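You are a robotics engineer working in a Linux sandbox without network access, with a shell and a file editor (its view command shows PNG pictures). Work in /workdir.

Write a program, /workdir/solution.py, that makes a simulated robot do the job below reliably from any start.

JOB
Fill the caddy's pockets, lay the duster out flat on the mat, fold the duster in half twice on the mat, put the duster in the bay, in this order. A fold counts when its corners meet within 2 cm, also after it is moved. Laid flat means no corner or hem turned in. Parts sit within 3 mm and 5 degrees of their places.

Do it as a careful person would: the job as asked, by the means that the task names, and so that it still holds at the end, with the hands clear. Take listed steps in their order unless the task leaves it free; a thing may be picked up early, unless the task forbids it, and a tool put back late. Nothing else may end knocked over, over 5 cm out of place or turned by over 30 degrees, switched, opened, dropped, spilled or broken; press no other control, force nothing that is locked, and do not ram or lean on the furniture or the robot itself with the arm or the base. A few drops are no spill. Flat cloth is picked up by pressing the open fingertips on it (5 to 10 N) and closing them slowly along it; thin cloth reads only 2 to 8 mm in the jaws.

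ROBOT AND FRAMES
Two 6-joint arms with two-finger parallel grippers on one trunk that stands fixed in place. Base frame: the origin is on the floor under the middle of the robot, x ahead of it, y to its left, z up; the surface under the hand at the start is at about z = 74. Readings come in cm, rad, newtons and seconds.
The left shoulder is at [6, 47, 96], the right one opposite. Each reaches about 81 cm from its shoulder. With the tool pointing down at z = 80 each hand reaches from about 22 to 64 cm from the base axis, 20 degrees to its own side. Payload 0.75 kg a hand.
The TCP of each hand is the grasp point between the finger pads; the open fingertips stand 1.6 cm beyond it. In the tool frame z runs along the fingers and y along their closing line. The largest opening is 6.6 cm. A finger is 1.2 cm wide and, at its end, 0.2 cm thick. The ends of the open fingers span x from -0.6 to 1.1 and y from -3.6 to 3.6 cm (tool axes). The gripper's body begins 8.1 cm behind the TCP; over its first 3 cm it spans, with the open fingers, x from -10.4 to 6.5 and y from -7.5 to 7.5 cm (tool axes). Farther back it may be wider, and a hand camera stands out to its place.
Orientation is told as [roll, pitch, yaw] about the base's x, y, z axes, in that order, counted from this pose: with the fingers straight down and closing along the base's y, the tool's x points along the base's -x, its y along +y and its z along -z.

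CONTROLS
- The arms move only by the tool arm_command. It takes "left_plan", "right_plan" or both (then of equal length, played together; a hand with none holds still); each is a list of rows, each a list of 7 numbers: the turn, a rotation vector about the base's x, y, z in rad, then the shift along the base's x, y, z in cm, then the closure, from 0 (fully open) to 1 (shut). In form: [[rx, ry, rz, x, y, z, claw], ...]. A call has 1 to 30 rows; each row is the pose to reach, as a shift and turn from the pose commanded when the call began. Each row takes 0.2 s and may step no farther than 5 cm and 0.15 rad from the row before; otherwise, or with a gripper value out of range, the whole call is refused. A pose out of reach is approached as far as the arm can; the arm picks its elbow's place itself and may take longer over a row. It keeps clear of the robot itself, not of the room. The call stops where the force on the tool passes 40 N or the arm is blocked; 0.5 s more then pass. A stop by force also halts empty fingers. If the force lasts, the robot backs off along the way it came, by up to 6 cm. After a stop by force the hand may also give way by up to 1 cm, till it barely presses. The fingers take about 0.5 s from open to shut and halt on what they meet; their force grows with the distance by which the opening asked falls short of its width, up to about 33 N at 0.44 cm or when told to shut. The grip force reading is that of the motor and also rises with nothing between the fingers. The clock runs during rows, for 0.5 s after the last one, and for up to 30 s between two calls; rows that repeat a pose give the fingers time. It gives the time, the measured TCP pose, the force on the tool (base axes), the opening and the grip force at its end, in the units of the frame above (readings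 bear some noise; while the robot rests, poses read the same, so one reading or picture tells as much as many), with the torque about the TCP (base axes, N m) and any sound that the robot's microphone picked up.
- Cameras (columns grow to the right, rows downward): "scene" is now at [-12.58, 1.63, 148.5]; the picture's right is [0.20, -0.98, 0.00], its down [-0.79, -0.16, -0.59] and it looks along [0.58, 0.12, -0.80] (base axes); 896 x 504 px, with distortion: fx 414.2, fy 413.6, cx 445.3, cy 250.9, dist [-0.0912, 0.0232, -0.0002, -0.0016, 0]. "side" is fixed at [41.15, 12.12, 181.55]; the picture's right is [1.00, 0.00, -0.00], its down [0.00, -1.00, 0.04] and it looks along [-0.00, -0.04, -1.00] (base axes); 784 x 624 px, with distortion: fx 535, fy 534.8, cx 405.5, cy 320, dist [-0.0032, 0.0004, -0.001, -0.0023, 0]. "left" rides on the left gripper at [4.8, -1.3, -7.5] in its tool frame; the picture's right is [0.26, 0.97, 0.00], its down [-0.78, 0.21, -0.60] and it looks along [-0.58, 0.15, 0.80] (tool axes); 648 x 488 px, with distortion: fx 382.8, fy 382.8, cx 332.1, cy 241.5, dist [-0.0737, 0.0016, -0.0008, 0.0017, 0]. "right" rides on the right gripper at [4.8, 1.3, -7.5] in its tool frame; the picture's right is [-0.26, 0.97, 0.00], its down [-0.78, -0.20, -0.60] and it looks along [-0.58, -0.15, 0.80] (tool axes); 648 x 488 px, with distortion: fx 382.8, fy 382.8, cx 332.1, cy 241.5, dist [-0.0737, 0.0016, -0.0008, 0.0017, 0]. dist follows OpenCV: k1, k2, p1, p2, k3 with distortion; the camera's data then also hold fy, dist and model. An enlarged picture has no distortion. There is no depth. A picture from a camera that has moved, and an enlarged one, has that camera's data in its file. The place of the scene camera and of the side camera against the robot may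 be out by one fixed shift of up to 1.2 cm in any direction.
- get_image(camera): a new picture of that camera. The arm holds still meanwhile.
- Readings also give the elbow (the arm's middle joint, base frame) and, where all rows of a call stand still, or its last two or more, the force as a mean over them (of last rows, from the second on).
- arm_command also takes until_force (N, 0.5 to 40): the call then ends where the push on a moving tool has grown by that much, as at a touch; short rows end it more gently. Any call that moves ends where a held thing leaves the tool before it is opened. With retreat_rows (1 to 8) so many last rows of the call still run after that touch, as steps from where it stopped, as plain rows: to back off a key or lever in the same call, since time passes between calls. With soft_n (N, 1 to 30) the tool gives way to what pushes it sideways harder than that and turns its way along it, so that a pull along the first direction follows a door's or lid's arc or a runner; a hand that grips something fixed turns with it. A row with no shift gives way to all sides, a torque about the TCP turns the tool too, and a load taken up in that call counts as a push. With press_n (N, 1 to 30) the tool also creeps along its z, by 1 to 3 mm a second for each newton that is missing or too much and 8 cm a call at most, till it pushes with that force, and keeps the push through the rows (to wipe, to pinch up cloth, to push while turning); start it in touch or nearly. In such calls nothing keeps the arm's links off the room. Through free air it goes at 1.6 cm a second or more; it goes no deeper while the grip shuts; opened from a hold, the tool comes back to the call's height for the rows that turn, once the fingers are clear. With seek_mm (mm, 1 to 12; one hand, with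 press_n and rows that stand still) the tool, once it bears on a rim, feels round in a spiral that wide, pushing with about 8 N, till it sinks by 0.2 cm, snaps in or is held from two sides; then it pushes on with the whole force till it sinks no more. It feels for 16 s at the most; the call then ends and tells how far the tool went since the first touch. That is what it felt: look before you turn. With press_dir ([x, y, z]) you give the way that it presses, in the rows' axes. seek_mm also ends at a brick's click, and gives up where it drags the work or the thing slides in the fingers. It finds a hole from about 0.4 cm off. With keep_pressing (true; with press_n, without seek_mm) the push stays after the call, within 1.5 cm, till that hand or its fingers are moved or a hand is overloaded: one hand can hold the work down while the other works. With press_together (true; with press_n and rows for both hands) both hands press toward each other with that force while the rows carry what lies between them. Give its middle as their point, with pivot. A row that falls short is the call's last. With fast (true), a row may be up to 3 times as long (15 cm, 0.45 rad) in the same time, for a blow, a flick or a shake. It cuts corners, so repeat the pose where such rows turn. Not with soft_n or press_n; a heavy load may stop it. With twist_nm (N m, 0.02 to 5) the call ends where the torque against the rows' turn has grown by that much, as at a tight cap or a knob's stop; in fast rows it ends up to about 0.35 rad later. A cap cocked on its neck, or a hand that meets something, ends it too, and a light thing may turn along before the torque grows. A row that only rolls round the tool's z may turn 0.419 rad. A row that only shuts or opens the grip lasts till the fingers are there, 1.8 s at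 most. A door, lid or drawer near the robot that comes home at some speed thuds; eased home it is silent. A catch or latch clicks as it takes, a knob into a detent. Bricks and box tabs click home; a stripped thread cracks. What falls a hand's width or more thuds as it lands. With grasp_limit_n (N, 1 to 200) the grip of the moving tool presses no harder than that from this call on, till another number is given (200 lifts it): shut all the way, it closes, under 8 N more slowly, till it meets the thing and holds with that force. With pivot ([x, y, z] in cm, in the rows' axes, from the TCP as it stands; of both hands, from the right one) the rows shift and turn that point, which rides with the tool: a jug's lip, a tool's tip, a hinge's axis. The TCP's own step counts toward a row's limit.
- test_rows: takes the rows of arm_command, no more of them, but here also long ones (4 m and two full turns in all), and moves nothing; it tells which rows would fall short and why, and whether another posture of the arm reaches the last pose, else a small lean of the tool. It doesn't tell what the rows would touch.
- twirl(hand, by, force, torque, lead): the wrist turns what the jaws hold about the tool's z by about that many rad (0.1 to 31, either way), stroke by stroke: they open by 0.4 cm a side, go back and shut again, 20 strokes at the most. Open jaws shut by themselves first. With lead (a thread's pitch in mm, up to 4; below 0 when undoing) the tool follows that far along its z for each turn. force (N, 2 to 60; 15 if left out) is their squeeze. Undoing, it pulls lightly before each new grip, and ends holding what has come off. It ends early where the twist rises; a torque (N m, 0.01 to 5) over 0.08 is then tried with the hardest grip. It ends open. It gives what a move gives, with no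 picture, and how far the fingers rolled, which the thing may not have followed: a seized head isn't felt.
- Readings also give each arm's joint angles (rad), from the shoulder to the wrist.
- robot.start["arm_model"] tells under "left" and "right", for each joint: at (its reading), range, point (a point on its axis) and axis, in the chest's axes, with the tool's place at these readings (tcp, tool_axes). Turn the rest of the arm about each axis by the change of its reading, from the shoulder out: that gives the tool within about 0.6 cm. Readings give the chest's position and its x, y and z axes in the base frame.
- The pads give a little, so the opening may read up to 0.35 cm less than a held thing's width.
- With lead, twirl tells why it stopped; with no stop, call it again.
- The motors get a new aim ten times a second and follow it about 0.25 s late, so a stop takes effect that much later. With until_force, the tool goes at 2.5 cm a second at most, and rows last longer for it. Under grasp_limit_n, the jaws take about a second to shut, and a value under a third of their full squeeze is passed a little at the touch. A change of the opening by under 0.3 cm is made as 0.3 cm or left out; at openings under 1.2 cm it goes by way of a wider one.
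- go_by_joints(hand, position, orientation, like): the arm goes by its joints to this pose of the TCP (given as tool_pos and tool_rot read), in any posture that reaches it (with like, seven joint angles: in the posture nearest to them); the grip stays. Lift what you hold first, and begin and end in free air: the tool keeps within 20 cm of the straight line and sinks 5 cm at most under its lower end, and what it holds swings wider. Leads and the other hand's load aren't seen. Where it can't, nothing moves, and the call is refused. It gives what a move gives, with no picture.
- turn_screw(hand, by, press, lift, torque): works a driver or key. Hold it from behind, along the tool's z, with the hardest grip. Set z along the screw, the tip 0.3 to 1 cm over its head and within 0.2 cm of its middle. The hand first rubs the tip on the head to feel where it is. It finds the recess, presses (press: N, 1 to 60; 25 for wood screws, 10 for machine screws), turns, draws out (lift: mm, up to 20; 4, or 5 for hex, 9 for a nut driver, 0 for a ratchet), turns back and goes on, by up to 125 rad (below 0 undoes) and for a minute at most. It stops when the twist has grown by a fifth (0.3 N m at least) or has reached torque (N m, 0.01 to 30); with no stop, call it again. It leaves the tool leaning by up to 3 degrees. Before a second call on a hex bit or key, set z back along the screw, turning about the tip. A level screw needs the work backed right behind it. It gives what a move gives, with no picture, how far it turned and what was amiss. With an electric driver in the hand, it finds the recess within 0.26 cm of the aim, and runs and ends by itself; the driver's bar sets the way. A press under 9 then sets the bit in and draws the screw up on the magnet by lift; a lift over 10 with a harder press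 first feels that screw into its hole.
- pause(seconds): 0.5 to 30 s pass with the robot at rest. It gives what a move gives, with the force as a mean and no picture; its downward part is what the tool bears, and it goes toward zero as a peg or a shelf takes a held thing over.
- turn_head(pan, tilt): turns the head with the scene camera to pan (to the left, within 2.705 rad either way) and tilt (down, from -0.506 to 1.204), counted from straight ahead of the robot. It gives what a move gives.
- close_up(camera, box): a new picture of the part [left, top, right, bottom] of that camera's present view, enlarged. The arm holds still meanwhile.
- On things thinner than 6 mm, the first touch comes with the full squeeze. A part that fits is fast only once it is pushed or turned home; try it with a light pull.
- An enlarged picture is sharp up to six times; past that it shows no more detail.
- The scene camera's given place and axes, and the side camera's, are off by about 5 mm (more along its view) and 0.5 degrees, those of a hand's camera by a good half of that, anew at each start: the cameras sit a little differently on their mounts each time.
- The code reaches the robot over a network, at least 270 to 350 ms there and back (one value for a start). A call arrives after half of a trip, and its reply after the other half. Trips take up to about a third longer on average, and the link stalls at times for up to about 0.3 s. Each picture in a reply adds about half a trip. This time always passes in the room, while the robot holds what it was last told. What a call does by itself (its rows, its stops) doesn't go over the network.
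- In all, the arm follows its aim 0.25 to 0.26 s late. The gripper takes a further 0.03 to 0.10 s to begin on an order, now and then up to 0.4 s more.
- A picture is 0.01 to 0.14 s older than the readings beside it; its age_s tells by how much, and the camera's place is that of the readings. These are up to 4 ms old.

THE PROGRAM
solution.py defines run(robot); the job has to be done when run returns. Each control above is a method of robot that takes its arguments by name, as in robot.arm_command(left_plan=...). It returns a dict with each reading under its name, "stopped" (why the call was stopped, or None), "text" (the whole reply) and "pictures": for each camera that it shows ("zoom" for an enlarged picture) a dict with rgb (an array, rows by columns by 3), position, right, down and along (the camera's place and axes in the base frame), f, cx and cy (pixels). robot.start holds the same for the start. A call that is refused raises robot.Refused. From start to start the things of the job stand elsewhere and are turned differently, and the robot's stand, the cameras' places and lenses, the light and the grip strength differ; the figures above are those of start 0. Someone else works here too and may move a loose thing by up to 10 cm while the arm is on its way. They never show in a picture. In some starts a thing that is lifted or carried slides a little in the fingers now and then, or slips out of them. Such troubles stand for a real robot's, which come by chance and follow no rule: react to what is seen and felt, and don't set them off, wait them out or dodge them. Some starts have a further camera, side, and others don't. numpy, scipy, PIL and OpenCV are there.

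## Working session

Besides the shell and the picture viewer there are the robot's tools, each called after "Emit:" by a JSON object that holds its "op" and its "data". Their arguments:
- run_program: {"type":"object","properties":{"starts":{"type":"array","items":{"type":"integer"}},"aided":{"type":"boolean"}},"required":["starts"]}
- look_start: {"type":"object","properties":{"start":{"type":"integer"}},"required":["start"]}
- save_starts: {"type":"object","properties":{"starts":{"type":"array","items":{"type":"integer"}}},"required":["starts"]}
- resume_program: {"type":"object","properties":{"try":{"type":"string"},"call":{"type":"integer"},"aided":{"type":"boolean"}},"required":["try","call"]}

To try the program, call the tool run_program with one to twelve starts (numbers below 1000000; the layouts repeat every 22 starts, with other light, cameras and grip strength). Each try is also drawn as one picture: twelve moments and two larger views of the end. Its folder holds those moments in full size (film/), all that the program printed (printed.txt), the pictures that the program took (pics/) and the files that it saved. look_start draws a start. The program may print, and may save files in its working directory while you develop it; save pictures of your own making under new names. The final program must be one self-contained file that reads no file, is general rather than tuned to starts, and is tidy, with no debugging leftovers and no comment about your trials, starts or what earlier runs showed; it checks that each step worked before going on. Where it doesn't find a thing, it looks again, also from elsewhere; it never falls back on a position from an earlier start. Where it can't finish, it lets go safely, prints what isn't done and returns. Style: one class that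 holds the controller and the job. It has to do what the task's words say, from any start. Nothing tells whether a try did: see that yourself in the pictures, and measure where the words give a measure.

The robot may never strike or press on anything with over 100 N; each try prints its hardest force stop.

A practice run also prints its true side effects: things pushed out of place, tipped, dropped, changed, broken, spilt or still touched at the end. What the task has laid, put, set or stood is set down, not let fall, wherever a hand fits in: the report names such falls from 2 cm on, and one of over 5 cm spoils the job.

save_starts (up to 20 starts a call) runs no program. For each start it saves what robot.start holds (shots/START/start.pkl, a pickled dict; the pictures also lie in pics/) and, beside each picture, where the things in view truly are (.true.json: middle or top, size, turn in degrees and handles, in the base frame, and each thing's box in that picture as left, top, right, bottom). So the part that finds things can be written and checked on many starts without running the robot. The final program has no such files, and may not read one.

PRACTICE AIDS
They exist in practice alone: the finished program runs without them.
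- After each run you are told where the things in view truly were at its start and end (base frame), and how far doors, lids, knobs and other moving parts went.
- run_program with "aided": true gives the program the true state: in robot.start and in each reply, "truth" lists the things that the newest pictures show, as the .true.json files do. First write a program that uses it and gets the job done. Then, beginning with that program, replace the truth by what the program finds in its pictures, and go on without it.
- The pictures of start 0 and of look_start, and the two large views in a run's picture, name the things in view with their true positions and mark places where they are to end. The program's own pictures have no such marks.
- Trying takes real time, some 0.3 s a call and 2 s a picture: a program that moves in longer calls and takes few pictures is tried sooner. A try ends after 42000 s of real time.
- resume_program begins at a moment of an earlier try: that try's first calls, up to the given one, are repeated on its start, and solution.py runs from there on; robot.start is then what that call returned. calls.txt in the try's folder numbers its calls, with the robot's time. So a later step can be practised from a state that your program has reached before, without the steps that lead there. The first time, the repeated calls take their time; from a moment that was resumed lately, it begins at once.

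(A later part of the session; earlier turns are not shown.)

```bash
cd /workdir; cat src/a_geom.py src/b_cloth.py
```

```text
"""Fill the service caddy, then lay the duster flat, fold it twice and stow it in the bay.

Lengths are in cm and angles in rad. All places are told in a table frame: the base frame as the
scene camera sees it once that camera has been levelled on the cutting mat. Each arm is calibrated
into the same frame from its hand camera's pictures of the mat.
"""
from collections import Counter
from functools import lru_cache, partial
from itertools import chain, permutations, product
from operator import attrgetter, itemgetter
from types import SimpleNamespace as Bag

import cv2
import numpy as np
from scipy import ndimage
from scipy.optimize import least_squares
from scipy.spatial.distance import cdist
from scipy.spatial.transform import Rotation

LEFT, RIGHT = "left", "right"
SIDE = {LEFT: 1.0, RIGHT: -1.0}
UP = np.array([0.0, 0.0, 1.0])
TABLE = 74.0
DOWNWARD = np.diag([-1.0, 1.0, -1.0])
FULL_GAP = 6.59
TIP = np.array([0.3, 0.0, 1.65])
HAND_CAMERA = np.array([4.8, 0.0, -7.5])
ROW_TIME = 0.2
MAT_HALF, MAT_CELL = 18.5, 37.0 / 8.5


# ---------------------------------------------------------------- geometry

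def turn(vector):
    return cv2.Rodrigues(np.asarray(vector, float))[0]


def turn_of(matrix):
    return Rotation.from_matrix(matrix).as_rotvec()


def about_y(angle):
    c, s = np.cos(angle), np.sin(angle)
    return np.array([[c, 0, s], [0, 1, 0], [-s, 0, c]])


def about_z(angle):
    c, s = np.cos(angle), np.sin(angle)
    return np.array([[c, -s, 0], [s, c, 0], [0, 0, 1]])


def wrap(angle, period=2 * np.pi):
    return (angle + period / 2) % period - period / 2


def norm(vectors):
    return np.linalg.norm(vectors, axis=-1)


def unit(vectors):
    vectors = np.asarray(vectors, float)
    return vectors / np.maximum(norm(vectors), 1e-9)[..., None]


def heading(vector):
    return float(np.arctan2(vector[1], vector[0]))


def toward(angle):
    return np.array([np.cos(angle), np.sin(angle)])


def across(vectors):
    """The plane vectors turned a quarter to the left."""
    vectors = np.asarray(vectors, float)
    return np.stack([-vectors[..., 1], vectors[..., 0]], -1)


def at_height(points, height):
    """The plane points raised to this height over the table."""
    points = np.asarray(points, float)[..., :2]
    return np.concatenate([points, np.broadcast_to(TABLE + height, points.shape[:-1])[..., None]], -1)


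def square(centre, half, yaw=0.0):
    """Corners of a rectangle, counter-clockwise from the one at +x, +y."""
    return np.asarray(centre)[:2] + (np.array([[1, 1], [-1, 1], [-1, -1], [1, -1]]) * half) @ about_z(yaw)[:2, :2].T


def tool_axes(yaw, lean=0.0):
    """A tool that faces yaw, closes level and across it, and leans its fingers forward."""
    return about_z(yaw) @ about_y(np.pi - lean)


# ---------------------------------------------------------------- kinematics

def arm_shape(model, chest, side):
    """Link lengths of an arm, with room for the errors that the calibration finds."""
    point, tcp = np.array(model["point"]), np.array(model["tcp"])
    upper = point[3] - point[1]
    slope = np.arctan2(upper[:2] @ toward(-side * model["at"][0]), upper[2])
    return Bag(side=side, shoulder=point[1] + chest, upper=norm(upper), crank=slope - model["at"][1],
               fore=norm(point[5] - point[3]), hand=norm(tcp - point[5]),
               limits=np.delete(np.array(model["range"]), 2, 0), errors=np.zeros(15))


def forward(arm, q):
    swing, elbow = about_z(-arm.side * q[0]), q[1] + q[2]
    axes = swing @ about_y(elbow) @ about_z(-arm.side * q[3]) @ about_y(q[4]) @ about_z(-arm.side * q[5])
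    wrist = (arm.upper * about_y(q[1] + arm.crank) + arm.fore * about_y(elbow))[:, 2]
    return arm.shoulder + swing @ wrist + arm.hand * axes[:, 2], axes


def inverse(arm, place, axes, spare=1e-3):
    """Joint angles with the elbow up and the wrist bent down; a stretched arm if out of reach."""
    wrist = place - arm.hand * axes[:, 2] - arm.shoulder
    span = min(norm(wrist), arm.upper + arm.fore - spare)
    slope = np.arctan2(norm(wrist[:2]), wrist[2])
    up = np.arccos(np.clip((arm.upper ** 2 + span ** 2 - arm.fore ** 2) / (2 * arm.upper * span), -1, 1))
    down = np.arccos(np.clip((arm.fore ** 2 + span ** 2 - arm.upper ** 2) / (2 * arm.fore * span), -1, 1))
    rest = (about_z(heading(wrist)) @ about_y(slope + down)).T @ axes
    return np.array([-arm.side * heading(wrist), slope - up - arm.crank, up + down + arm.crank,
                     -arm.side * np.arctan2(rest[1, 2], rest[0, 2]), np.arccos(np.clip(rest[2, 2], -1, 1)),
                     -arm.side * np.arctan2(rest[2, 1], -rest[2, 0])])


def true_pose(arm, place, axes, errors=None):
    """Where the tool really is when the motors read this pose."""
    errors = arm.errors if errors is None else errors
    place, axes = forward(arm, inverse(arm, place, axes) + errors[:6])
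    return place + errors[6:9], axes


def motor_pose(arm, place, axes):
    """What the motors must read for the tool to be really at this pose, or as near as the arm reaches."""
    q = inverse(arm, place - arm.errors[6:9], axes, 0.9) - arm.errors[:6]
    return forward(arm, np.clip(q, arm.limits[:, 0] + 0.03, arm.limits[:, 1] - 0.03))


def reaches(arm, place, axes, spare=1.2):
    """Whether the arm takes this pose clear of its limits and of a straight wrist."""
    place = place - arm.errors[6:9]
    if norm(place - arm.hand * axes[:, 2] - arm.shoulder) > arm.upper + arm.fore - spare:
        return False
    q = inverse(arm, place, axes) - arm.errors[:6]
    inside = np.all(q > arm.limits[:, 0] + 0.12) and np.all(q < arm.limits[:, 1] - [0.12, 0.06, 0.12, 0.12, 0.12, 0.12])
    return bool(inside and q[4] > 0.25 and abs(q[3]) < 1.9)


def rows_between(arms, starts, ends, stride, twist, least):
    """Even steps from one (place, axes, gap) of each hand to another, none longer than given.

    The tools go straight, and turn the way that their joints can follow.
    """
    angles = {hand: [inverse(arms[hand], *pose[:2]) for pose in (starts[hand], ends[hand])] for hand in starts}

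    def between(hand, part):
        (place, _, gap), (q, end_q) = starts[hand], angles[hand]
        return (place + part * (ends[hand][0] - place), forward(arms[hand], q + part * (end_q - q))[1],
                gap + part * (ends[hand][2] - gap))

    count = least
    for hand in starts:
        axes = [between(hand, part)[1] for part in np.linspace(0, 1, 7)]
        swing = 6 * max(norm(turn_of(after @ before.T)) for before, after in zip(axes, axes[1:]))
        count = max(count, norm(ends[hand][0] - starts[hand][0]) / stride, swing / twist)
    count = int(np.ceil(count - 1e-6))
    return [{hand: between(hand, part) for hand in starts} for part in np.arange(1, count + 1) / count]


def run_up(arm, place, axes):
    """Waypoints down to a pose that leave each joint running one fixed way, so that its friction repeats."""
    q = inverse(arm, place, axes)
    rise = inverse(arm, place + 1.5 * UP, axes) - q
    return [forward(arm, q + np.where(rise > -1e-3, 1, -1) * np.maximum(np.abs(rise), 0.022)), (), (place, axes)]


@lru_cache(None)
def hull_of(gap):
    """Points on the gripper's outside in the tool frame; the first eight are the finger ends."""
    points = []
    for z in (1.65, 0.8, *np.arange(0.0, -7.1, -1.0)):
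        half, thick = min(0.6 + 0.27 * (1.7 - z), 2.4), min(0.25 + 0.52 * (1.7 - z), 4.0)
        points += [[0.3 + x, side * (gap / 2 + y), z] for x in np.linspace(-half, half, 2 if z > 0 else 4)
                   for side in (-1, 1) for y in np.linspace(0, thick, 2 if z > -2 else 3)]
    blocks = [((-2, -0.5, 1, 2.5), np.linspace(-7.5, 7.5, 11), (-8, -11)),
              ((3.7, 5.1, 6.5), np.linspace(-2.7, 2.7, 5), (-5.6, -7.1, -8.6)),
              (np.linspace(-12, -3.5, 7), np.linspace(-3, 3, 5), (-8, -11.5, -15)),
              ((-4, 0, 4), (-4, 0, 4), (-15, -20, -23))]
    return np.array(points + [[x, y, z] for xs, ys, zs in blocks for x in xs for y in ys for z in zs], float)


def body(place, axes, gap):
    return place + hull_of(gap) @ axes.T


def tip_offset(axes):
    """From the TCP to the point midway between the fingertips' lowest edges."""
    return axes @ (TIP + [0.6 * np.clip(-axes[2, 0] / 0.2, -1, 1), 0, 0])


def tip_pose(spot, axes):
    return spot - tip_offset(axes), axes


# ---------------------------------------------------------------- cameras

def view_of(picture):
    u, _, vt = np.linalg.svd(np.stack([picture["right"], picture["down"], picture["along"]], 1))
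    return Bag(rgb=picture["rgb"], axes=u @ vt, place=np.array(picture["position"], float),
               focal=np.array([picture["f"], picture.get("fy", picture["f"])], float),
               centre=np.array([picture["cx"], picture["cy"]], float),
               dist=np.array(picture.get("dist", np.zeros(5)), float), maps={})


def posed(view, place, axes):
    return Bag(**{**vars(view), "place": place, "axes": axes})


def nudged(view, change, pivot):
    """The view turned by change[:3] about the pivot, then shifted by change[3:]."""
    rotation = turn(change[:3])
    return posed(view, pivot + rotation @ (view.place - pivot) + change[3:], rotation @ view.axes)


def project(view, points):
    local = (np.asarray(points, float) - view.place) @ view.axes
    x, y = np.moveaxis(local[..., :2] / np.maximum(local[..., 2:], 1e-3), -1, 0)
    k1, k2, p1, p2, k3 = view.dist
    r2 = np.minimum(x * x + y * y, 2.5)
    gain = 1 + r2 * (k1 + r2 * (k2 + r2 * k3))
    bent = [x * gain + 2 * p1 * x * y + p2 * (r2 + 2 * x * x), y * gain + p1 * (r2 + 2 * y * y) + 2 * p2 * x * y]
    return np.stack(bent, -1) * view.focal + view.centre


def rays(view, pixels):
    plain = (np.asarray(pixels, float) - view.centre) / view.focal
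    if view.dist.any() and plain.size:
        plain = cv2.undistortPoints(plain.reshape(-1, 1, 2), np.eye(3), view.dist).reshape(plain.shape)
    return np.concatenate([plain, np.ones(plain.shape[:-1] + (1,))], -1) @ view.axes.T


def on_level(view, pixels, height=0.0):
    """Where the pixels' rays meet the level plane at this height over the table."""
    ray = rays(view, pixels)
    return view.place + ray * ((TABLE + height - view.place[2]) / np.minimum(ray[..., 2], -0.02))[..., None]


def in_picture(view, pixels, margin=3):
    size = np.array(view.rgb.shape[1::-1])
    return np.all((pixels > margin) & (pixels < size - 1 - margin), -1)


def sample(image, pixels, outside=np.nan):
    flat = np.asarray(pixels, np.float32).reshape(-1, 2)
    grid = np.concatenate([flat, np.zeros((1000 - len(flat) % 1000, 2), np.float32)]).reshape(-1, 1000, 2)
    values = cv2.remap(image.astype(np.float32, copy=False), grid, None, cv2.INTER_LINEAR,
                       borderMode=cv2.BORDER_CONSTANT, borderValue=(outside,) * 4)
    return values.reshape((-1,) + image.shape[2:])[:len(flat)].reshape(np.shape(pixels)[:-1] + image.shape[2:])


def colours(view):
    """Smoothed, white-balanced colour, hue (degrees), saturation and value of a view, and its plainest masks."""
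    if not view.maps:
        smooth = cv2.GaussianBlur(view.rgb.astype(np.float32), (0, 0), 0.8)
        sparse = smooth[::6, ::6].reshape(-1, 3)
        greys = sparse[(np.ptp(sparse, axis=1) < 0.2 * sparse.max(1)) & (sparse.max(1) > 70)]
        if len(greys) > 200:
            smooth /= np.median(greys / greys.mean(1, keepdims=True), 0)
        hue, sat, val = cv2.split(cv2.cvtColor(smooth, cv2.COLOR_RGB2HSV))
        view.maps.update(smooth=smooth, hue=hue, sat=sat, val=val,
                         green=(hue > 115) & (hue < 180) & (sat > 0.3) & (val > 35),
                         pale=(sat < 0.2) & (val > 95))
    return Bag(**view.maps)


def peak_offsets(score, steps, least, weight=1.0):
    """For each row of scores, the place of its best peak between the steps, and whether it has one."""
    score = np.nan_to_num(score)
    peaks = (score == ndimage.maximum_filter1d(score, 3, 1)) & (score > least)
    rating = (score * weight * peaks)[:, 1:-1]
    best = rating.argmax(1) + 1
    before, top, after = (score[np.arange(len(best)), best + k] for k in (-1, 0, 1))
    shift = 0.5 * (before - after) / np.minimum(before - 2 * top + after, -1e-6)
    return steps[best] + np.clip(shift, -1, 1) * (steps[1] - steps[0]), rating.max(1) > 0


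def profiles(view, image, points, tangents, steps):
    """Cuts through the image across model edges: their pixels, normals (to the left) and values."""
    pixels = project(view, points)
    along = unit(project(view, points + 0.05 * tangents) - pixels)
    normals = -across(along)
    cuts = pixels[:, None] + steps[None, :, None] * normals[:, None]
    return pixels, normals, np.mean([sample(image, cuts + k * along[:, None]) for k in (-1.5, 0, 1.5)], 0)


def misfit(view, match):
    return np.sum((project(view, match.points) - match.pixels) * match.normals, -1)


# ---------------------------------------------------------------- the mat

def mat_lines(mat):
    """Points on the mat's grid lines and on its rim, their tangents, and which lie on the grid."""
    run = np.arange(-17.0, 17.1, 0.85)
    free = run[np.abs(wrap(run, MAT_CELL)) > 0.4]
    lines = [(k * MAT_CELL, free, side) for k in range(-4, 5) for side in (0, 1)]
    lines += [(MAT_HALF, run, side) for side in range(4)]
    points, tangents, grid = [], [], []
    for offset, stops, side in lines:
        out = toward(mat.yaw + side * np.pi / 2)
        points.append(at_height(mat.centre + offset * out - stops[:, None] * across(out), 0.0))
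        tangents.append(np.tile(np.r_[-across(out), 0], (len(stops), 1)))
        grid.append(np.full(len(stops), offset < MAT_HALF))
    return np.vstack(points), np.vstack(tangents), np.concatenate(grid)


def match_mat(view, mat, reach):
    points, tangents, grid = mat_lines(mat)
    seen = in_picture(view, project(view, points)) & ((points - view.place) @ view.axes[:, 2] > 3)
    maps, steps = colours(view), np.arange(-reach - 3, reach + 3.1, 0.5)
    pixels, normals, cut = profiles(view, np.dstack([maps.smooth[..., 0], maps.green]),
                                    points[seen], tangents[seen], steps)
    red, green = cut[..., 0], cut[..., 1]
    inner, middle, outer = red[:, :-12], red[:, 6:-6], red[:, 12:]
    line = (middle - (inner + outer) / 2) * (middle > np.maximum(inner, outer)) * (green[:, 12:] > 0.9)
    rim = (red[:, 8:-4] - red[:, 4:-8]) / 4 * (green[:, 12:] < 0.1)
    offsets, good = peak_offsets(np.where(grid[seen, None], line, rim) * (green[:, :-12] > 0.9), steps[6:-6], 3.5)
    return Bag(points=points[seen][good], normals=normals[good],
               pixels=(pixels + offsets[:, None] * normals)[good])


def mat_votes(view, stride):
    """Sparse pixels that show mat (+1) or bare table (-1)."""
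    maps = colours(view)
    green = cv2.morphologyEx(maps.green.astype(np.uint8), cv2.MORPH_OPEN, np.ones((5, 5), np.uint8))
    votes = (green * 1.0 - maps.pale)[::stride, ::stride]
    rows, columns = np.nonzero(votes)
    return np.stack([columns, rows], -1) * float(stride), votes[rows, columns]


def mat_overlap(spots, votes, centre, yaw, softness):
    local = (spots[:, :2] - centre) @ about_z(yaw)[:2, :2]
    wrong = np.minimum((MAT_HALF - np.abs(local).max(1)) * votes, 0)
    return np.sqrt(np.log1p((wrong / softness) ** 2))


def find_mat(view):
    """The mat's centre and yaw as this view shows them, or None."""
    pixels, votes = mat_votes(view, 3)
    spots = on_level(view, pixels)
    near = norm(spots[:, :2]) < 110
    if np.sum(votes[near] > 0) < 150:
        return None
    guess = np.r_[np.median(spots[near & (votes > 0), :2], 0), 0.0]
    near &= norm(spots[:, :2] - guess[:2]) < 36
    fits = []
    for guess[2] in (-0.5, 0.0, 0.5):
        fit = least_squares(lambda a: mat_overlap(spots[near], votes[near], a[:2], a[2], 2.0), guess)
        fits.append(least_squares(lambda a: mat_overlap(spots[near], votes[near], a[:2], a[2], 0.4), fit.x))
    best = min(fits, key=lambda fit: fit.cost).x
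    return Bag(centre=best[:2], yaw=wrap(best[2], np.pi / 2))


def align_to_mat(view, mat, pivot, rough):
    """The view moved till it agrees with the mat, with the edge matches that bear it out, or None."""
    if rough:
        pixels, votes = mat_votes(view, 8)
        change = np.zeros(6)
        for softness in (1.0, 0.3):
            change = least_squares(lambda a: np.r_[
                mat_overlap(on_level(nudged(view, a, pivot), pixels), votes, mat.centre, mat.yaw, softness),
                a[:3] / 0.03, a[3:] / 0.2], change, max_nfev=25).x
        view = nudged(view, change, pivot)
    for reach in (13, 6, 3):
        match = match_mat(view, mat, reach)
        if len(match.points) < 80:
            return None
        fit = least_squares(lambda a: np.r_[misfit(nudged(view, a, pivot), match), 3 * a[:3], 0.1 * a[3:]],
                            np.zeros(6), loss="cauchy", f_scale=reach / 6)
        view = nudged(view, fit.x, pivot)
    good = np.abs(misfit(view, match)) < 0.7
    if good.mean() < 0.7 or good.sum() < 80:
        return None
    return view, Bag(**{key: value[good] for key, value in vars(match).items()})


def hand_view(arm, shot, errors=None):
    """A hand camera's picture with the place that the camera really had."""
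    errors = arm.errors if errors is None else errors
    place, axes = true_pose(arm, *shot.reading, errors)
    mount = shot.reading[1].T @ (shot.view.place - shot.reading[0]) + errors[9:12]
    return posed(shot.view, place + axes @ mount, axes @ turn(errors[12:]) @ shot.reading[1].T @ shot.view.axes)


# ---------------------------------------------------------------- the duster

CLOTH = 29.3
MOST_PASSES = 14
OUTLINE_STEP = 0.25
CORNER_WEIGHTS = [4.0, 0.8, -0.9, -3.0, -2.0, 1.9, -3.2]


def yellowness(view):
    red, green, blue = np.moveaxis(colours(view).smooth, -1, 0)
    return (np.minimum(red, green) - blue - 1.5 * np.maximum(0.68 * red - green, 0)) / (red + green + blue + 25)


def find_duster(view, region, height=0.2):
    """The largest yellow patch within these corners, as an even, counter-clockwise outline at this height."""
    score = yellowness(view)
    inside = np.zeros(score.shape, np.uint8)
    rim = np.linspace(region, np.roll(region, -1, 0), 12, axis=1).reshape(-1, 2)
    cv2.fillPoly(inside, [project(view, at_height(rim, 1.0)).astype(np.int32)], 1)
    labels, count = ndimage.label((score > 0.095) & (inside > 0))
    if not count:
        return None
    patch = labels == np.bincount(labels[labels > 0]).argmax()
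    mask = ndimage.binary_dilation(patch, iterations=4) & (score > 0.45 * np.median(score[patch]))
    pixels = max(cv2.findContours(mask.astype(np.uint8), cv2.RETR_EXTERNAL, cv2.CHAIN_APPROX_NONE)[0], key=len)[:, 0]
    spots = ndimage.gaussian_filter1d(on_level(view, pixels, height)[:, :2], 1.5, axis=0, mode="wrap")
    area = cv2.contourArea(spots.astype(np.float32), True)
    if abs(area) < 60:
        return None
    spots = np.vstack([spots, spots[:1]])[::int(np.sign(area))]
    run = np.r_[0, np.cumsum(norm(np.diff(spots, axis=0)))]
    outline = np.stack([np.interp(np.arange(0, run[-1], OUTLINE_STEP), run, row) for row in spots.T], -1)
    moments = cv2.moments(outline.astype(np.float32))
    return Bag(outline=outline, area=abs(area), view=view, whole=bool(in_picture(view, pixels).all()),
               centre=np.array([moments["m10"], moments["m01"]]) / moments["m00"])


def depth_in(outline, points):
    """How far plane points lie inside an outline; below zero outside."""
    flat = np.reshape(points, (-1, 2))
    distances = cdist(flat, outline)
    nearest = distances.argmin(1)
    inward = across(np.roll(outline, -2, 0) - np.roll(outline, 2, 0))[nearest]
    return (distances.min(1) * np.sign(np.sum((flat - outline[nearest]) * inward, -1))).reshape(np.shape(points)[:-1])


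def bends(outline, reach):
    """How far the outline turns left at each point, between chords of this length."""
    steps = int(round(reach / OUTLINE_STEP))
    before, after = outline - np.roll(outline, steps, 0), np.roll(outline, -steps, 0) - outline
    return np.arctan2(np.sum(across(before) * after, -1), np.sum(before * after, -1))


def bulge(outline, first, last):
    """How far the outline strays from its chord between two of its points."""
    run = np.roll(outline, -first, 0)[:(last - first) % len(outline) + 1]
    return float(np.abs((run - run[0]) @ across(unit(run[-1] - run[0]))).max())


def cloth_near(duster, spot, radius, step):
    """Pixels of the cloth round a spot, clear of its outline."""
    offsets = np.mgrid[-radius:radius:step, -radius:radius:step].reshape(2, -1).T
    points = spot + offsets[norm(offsets) < radius]
    depth = depth_in(duster.outline, points)
    return project(duster.view, at_height(points[depth >= min(0.35, depth.max())], 0.2))


def outline_tips(duster, laid):
    """The points of the outline, each with the odds that it is one of the duster's own corners.

    A corner is crisp and evenly lit, and lies far from where the duster was last held. The end of
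    a fold is blunt, has a grey sheen, or has an inner edge running into it.
    """
    outline, smooth = duster.outline, colours(duster.view).smooth
    light = cv2.GaussianBlur(np.log(smooth[..., 0] + smooth[..., 1] + 10), (0, 0), 0.6)
    slope, yellow = np.hypot(*np.gradient(light)), yellowness(duster.view)
    whole = cloth_near(duster, duster.centre, 20, 0.7)
    plain_slope, plain_yellow = (np.median(sample(image, whole, 0)) for image in (slope, yellow))
    trailing = np.zeros(len(outline)) if laid is None else cdist(outline, np.linspace(*laid, 30)).min(1)
    fine, middle = bends(outline, 0.5), bends(outline, 2.0)
    sharp = bends(outline, 0.75) + middle
    tips = []
    for index in np.nonzero((sharp == ndimage.maximum_filter1d(sharp, 19, mode="wrap")) & (middle > 0.5))[0]:
        close, wide = (cloth_near(duster, outline[index], radius, 0.2) for radius in (2.0, 4.0))
        rough = np.ptp(np.percentile(sample(light, wide, 0), [3, 97]))
        signs = [min(fine[index], 1.3), min(middle[index], 1.6),
                 np.log(np.percentile(sample(slope, close, 0), 97) / plain_slope + 0.01),
                 1 - np.percentile(sample(yellow, close, 0), 5) / plain_yellow, rough,
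                 trailing[index] / max(trailing.max(), 1), 1]
        tips.append(Bag(index=int(index), spot=outline[index], rough=rough, signs=signs,
                        odds=float(1 / (1 + np.exp(-np.dot(CORNER_WEIGHTS, signs))))))
    return tips


def pair_merit(duster, a, b):
    """What a pass from two tips is worth: most when they are the ends of one hem."""
    length = norm(a.spot - b.spot)
    strays = min(bulge(duster.outline, a.index, b.index), bulge(duster.outline, b.index, a.index))
    hem = np.exp(-(strays / 2.0) ** 2) * min(length / 27, 1) ** 2 * (length < CLOTH + 2)
    both, neither = a.odds * b.odds, (1 - a.odds) * (1 - b.odds)
    return (both * (0.85 + 0.15 * hem if length < CLOTH + 2 else 0.55)
            + (1 - both - neither) * (0.3 + 0.4 * hem) + neither * 0.15)


def fit_rectangle(outline):
    """The rectangle that follows most of an outline, and how far the outline strays from it."""
    centre, size, angle = cv2.minAreaRect(outline.astype(np.float32))
    yaw = wrap(np.radians(angle), np.pi / 2)
    size = size if abs(wrap(np.radians(angle), np.pi)) <= np.pi / 4 else size[::-1]

    def outside(a):
        return (np.abs((outline - a[:2]) @ about_z(a[4])[:2, :2]) - a[2:4]).max(1)

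    a = least_squares(outside, np.r_[centre, np.array(size) / 2, yaw], loss="soft_l1", f_scale=0.15).x
    ideal = square(a[:2], a[2:4], a[4])
    corners = np.array([outline[(outline @ toward(a[4] + (k + 0.5) * np.pi / 2)).argmax()] for k in range(4)])
    return Bag(centre=a[:2], size=2 * a[2:4], yaw=a[4], corners=corners, blunt=norm(corners - ideal),
               stray=float(np.abs(outside(a)).max()))


def has_shape(shape, depth, width, within):
    """Whether a fitted rectangle is a whole one of about this size along x and along y."""
    return bool(np.abs(shape.size - [depth, width]).max() < within and shape.stray < within
                and shape.blunt.max() < 1.3 * within)


def is_strip(shape):
    return has_shape(shape, CLOTH / 2, CLOTH, 1.5)


def is_packet(shape):
    return has_shape(shape, CLOTH / 2 + 0.5, CLOTH / 2, 2.0)


def turned_in(shape):
    """Which corner of an otherwise flat duster has its tip turned in, or None."""
    flat = np.abs(shape.size - CLOTH).max() < 1.3 and shape.stray < 2.6
    return int(shape.blunt.argmax()) if flat and 1.5 < shape.blunt.max() < 3.3 else None
```

```bash
cd /workdir; cat src/d_ctrl.py; cat dev/full.py
```

```text
# ---------------------------------------------------------------- the job

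class CaddyJob:
    """The controller of the two arms and the cameras, and the job that they do."""

    def __init__(self, robot):
        self.robot = robot
        self.state = robot.start
        chest = np.array(self.state["chest position"], float)
        self.arms = {hand: arm_shape(self.state["arm_model"][hand], chest, SIDE[hand]) for hand in SIDE}
        self.aim = {hand: self.reading(hand) for hand in SIDE}
        self.gap = {hand: self.state[hand + "_opening"] for hand in SIDE}
        self.frame = {name: view_of(picture) for name, picture in self.state["pictures"].items()}
        self.scene_fix = (np.eye(3), np.zeros(3))
        self.shots = {hand: [] for hand in SIDE}
        self.mat = None
        self.caddy = None
        self.found = {}
        self.doubted = set()
        self.handled = Counter()
        self.laid = None
        self.dice = np.random.default_rng(0)

    # ------------------------------------------------------------ moving

    def call(self, control, **arguments):
        reply = getattr(self.robot, control)(**arguments)
        if "left_tool_pos" in reply:
            self.state = reply
        return reply

    def note(self, text):
        print(text)

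    def reading(self, hand):
        return (np.array(self.state[hand + "_tool_pos"], float),
                Rotation.from_euler("xyz", self.state[hand + "_tool_rot"]).as_matrix() @ DOWNWARD)

    def pose(self, hand):
        """Where the tool really is."""
        return true_pose(self.arms[hand], *self.reading(hand))

    def goal(self, hand):
        """Where the tool is told to be; it trails this by friction and load."""
        return true_pose(self.arms[hand], *self.aim[hand])

    def opening(self, hand):
        return self.state[hand + "_opening"]

    def travel(self, paths, speed=18.0, rows=1, rest=0, **options):
        """Lead hands through waypoints (place, axes, gap); None keeps a value. True unless stopped."""
        route = [{hand: (*self.goal(hand), self.gap[hand]) for hand in paths}]
        for points in zip(*paths.values()):
            ends = {hand: [old if new is None else new for old, new in zip(route[-1][hand], (*point, None, None, None))]
                    for hand, point in zip(paths, points)}
            route += rows_between(self.arms, route[-1], ends, speed * ROW_TIME, 0.13, rows)
        plan, last = [], {hand: (*self.aim[hand], self.gap[hand]) for hand in paths}
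        for row in route[1:]:
            ends = {hand: (*motor_pose(self.arms[hand], place, axes), gap) for hand, (place, axes, gap) in row.items()}
            plan += rows_between(self.arms, last, ends, 4.9, 0.146, 1)
            last = ends
        plan += plan[-1:] * rest
        return all(self.play(plan[first:first + 30], options) for first in range(0, len(plan), 30))

    def play(self, rows, options):
        plans = {hand + "_plan": [] for hand in rows[0]}
        for row in rows:
            for hand, (place, axes, gap) in row.items():
                change = np.r_[turn_of(axes @ self.aim[hand][1].T), place - self.aim[hand][0]]
                plans[hand + "_plan"].append([*change.tolist(), float(np.clip(1 - gap / FULL_GAP, 0, 1))])
        reply = self.call("arm_command", **plans, **options)
        stopped = reply["stopped"] or "out of reach" in reply["text"]
        if stopped:
            self.call("pause", seconds=0.5)
        for hand, (place, axes, gap) in rows[-1].items():
            self.aim[hand] = self.reading(hand) if stopped else (place, axes)
            self.gap[hand] = gap
        return not stopped

    def move(self, hand, place=None, axes=None, gap=None, **options):
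        return self.travel({hand: [(place, axes, gap)]}, **options)

    def shift(self, hand, offset, **options):
        return self.move(hand, self.goal(hand)[0] + offset, **options)

    def making_up(self, hand, pose):
        """The command for a pose, with what the tool now lacks of its command added."""
        now, goal = self.pose(hand), self.goal(hand)
        return goal[0] + pose[0] - now[0], pose[1] @ now[1].T @ goal[1]

    def steer(self, hand, pose, **options):
        return self.move(hand, *self.making_up(hand, pose), rest=1, **options)

    def park(self, *hands):
        """Take hands up and out of the scene camera's view of the table."""
        paths = {}
        for hand in hands:
            place, axes = self.goal(hand)
            home = self.arms[hand].shoulder + [24.0, 6.0 * SIDE[hand], 6.0]
            above = np.r_[place[:2], max(place[2], TABLE + 15)]
            paths[hand] = [(above, axes), (), (home, tool_axes(0.0), FULL_GAP)]
        self.travel(paths, speed=22, rest=1)
        for hand in hands:
            if norm(self.reading(hand)[0] - self.aim[hand][0]) > 1.2:
                self.call("pause", seconds=0.5)
                self.aim[hand] = self.reading(hand)

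    # ------------------------------------------------------------ looking

    def grab(self, camera, box=None):
        if box is None:
            self.frame[camera] = view_of(self.call("get_image", camera=camera)["pictures"][camera])
            return self.frame[camera]
        return view_of(self.call("close_up", camera=camera, box=box)["pictures"]["zoom"])

    def levelled(self, view):
        rotation, shift = self.scene_fix
        return posed(view, view.place + shift, rotation @ view.axes)

    def scene(self, points=None):
        """A picture of the scene camera: all of its view, or enlarged round these points."""
        if points is None:
            return self.levelled(self.grab("scene"))
        whole = self.levelled(self.frame["scene"])
        pixels = project(whole, points).reshape(-1, 2)
        size = np.array(whole.rgb.shape[1::-1])
        low = np.clip(pixels.min(0), 0, size - 40)
        high = np.clip(pixels.max(0), low + 39, size)
        return self.levelled(self.grab("scene", [int(value) for value in np.r_[low, high]]))

    def shoot(self, hand):
        return Bag(view=self.grab(hand), reading=self.reading(hand))

    def glance(self, hand):
        return hand_view(self.arms[hand], self.shoot(hand))

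    # ------------------------------------------------------------ calibrating

    def find_table(self):
        """Face the mat and level the scene camera on it."""
        for pan, tilt in ((-0.1, 0.9), (0.4, 0.8), (-0.6, 0.8), (0.0, 0.6)):
            self.call("turn_head", pan=pan, tilt=tilt)
            self.call("pause", seconds=0.5)
            self.mat = find_mat(self.scene())
            if self.mat is None:
                continue
            view = self.scene(at_height(square(self.mat.centre, 22), 0.0))
            found = align_to_mat(view, self.mat, at_height(self.mat.centre, 0.0), True)
            if found:
                self.scene_fix = (found[0].axes @ view.axes.T, found[0].place - view.place)
                return True
        return False

    def mat_viewpoints(self, hand, count):
        """Poses, as unlike one another as can be, from which the hand's camera sees the mat."""
        arm, rng, poses = self.arms[hand], np.random.default_rng(0), []
        for _ in range(4000):
            place = at_height(self.mat.centre + rng.uniform([-22, -40], [12, 40]), rng.uniform(17, 27))
            axes = tool_axes(heading(place - arm.shoulder) + rng.uniform(-1.3, 1.3), rng.uniform(-0.3, 0.7))
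            sight = axes @ [-0.45, 0, 0.89]
            spot = place[:2] - sight[:2] * (place[2] - TABLE + 3) / sight[2]
            if (np.abs(spot - self.mat.centre).max() < 14 and place[0] > 27 and place[1] * SIDE[hand] > -14
                    and reaches(arm, place, axes, 1.5)):
                poses.append((place, axes))
        angles = np.array([inverse(arm, *pose) for pose in poses]) * [2, 1, 1, 1, 1, 0.6]
        chosen = [int(norm(angles - np.median(angles, 0)).argmin())]
        while len(chosen) < count:
            chosen.append(int(norm(angles[:, None] - angles[chosen]).min(1).argmax()))
        order = chosen[:1]
        while len(order) < count:
            order.append(min(set(chosen) - set(order), key=lambda k: norm(angles[k] - angles[order[-1]])))
        return [poses[k] for k in order]

    def refit_arm(self, hand):
        """Find the joint offsets, base shift and camera mount that explain all pictures of the mat."""
        arm, shots = self.arms[hand], self.shots[hand]
        doubt = np.repeat([0.04, 0.04, 0.9, 0.3, 0.006], 3)

        def residuals(errors):
            parts = [errors / doubt]
            for shot in shots:
                view = hand_view(arm, shot, errors)
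                parts += [turn_of(view.axes @ shot.true.axes.T) / 0.0015, (view.place - shot.true.place) / 0.06]
            return np.concatenate(parts)

        fit = least_squares(residuals, arm.errors, loss="soft_l1", f_scale=2.0, x_scale=doubt)
        arm.errors = fit.x
        return float(np.median(np.abs(fit.fun[15:])))

    def calibrate(self, hand):
        arm = self.arms[hand]
        for place, axes in self.mat_viewpoints(hand, 8):
            self.move(hand, place, axes, FULL_GAP, speed=22, rest=3)
            shot = self.shoot(hand)
            found = align_to_mat(hand_view(arm, shot), self.mat, self.pose(hand)[0], len(self.shots[hand]) < 3)
            if found:
                shot.true = found[0]
                self.shots[hand].append(shot)
                spread = self.refit_arm(hand)
        return len(self.shots[hand]) >= 5 and spread < 1.5
from pa import *
class F3(P3):
    def see_duster(s):
        s.tag='x'; d=super().see_duster(); s.tag='x'; return d
    def mark(s,t):
        s.note(t); s.save(f's{s.n}.pkl')
    def fold_lengthwise(s,p): s.note('FOLD1'); super().fold_lengthwise(p)
    def fold_across(s,p): s.note('FOLD2'); super().fold_across(p)
    def trail(s,d,h,g): s.note('TRAIL',h); super().trail(d,h,g)
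    def spread(s,*a): s.note('SPREAD',*a); super().spread(*a)
    def turn_out(s,*a): s.note('TURNOUT',a[2]); return super().turn_out(*a)
    def scoop(s,p): s.note('SCOOP'); return super().scoop(p)
    def straddle(s,h,*a):
        s.glance(h); super().straddle(h,*a); s.glance(h)
    def is_stowed(s):
        ok=super().is_stowed(); t=s.truth.get('duster')
        if t: C=np.array(t['own_corners']); s.note('STOWED',ok,'%.1f'%norm(C[:,None]-C[None]).max(),t['own_corners'],t['top_z'])
        return ok
    def calibrate(s,h):
        s.tag='cal'; ok=super().calibrate(h); s.note(h,ok,len(s.shots[h])); return ok
    def locate_caddy(s):
        return super().locate_caddy()
def whole(j):
    j.plan={}; j.note('DONE',j.work())
```

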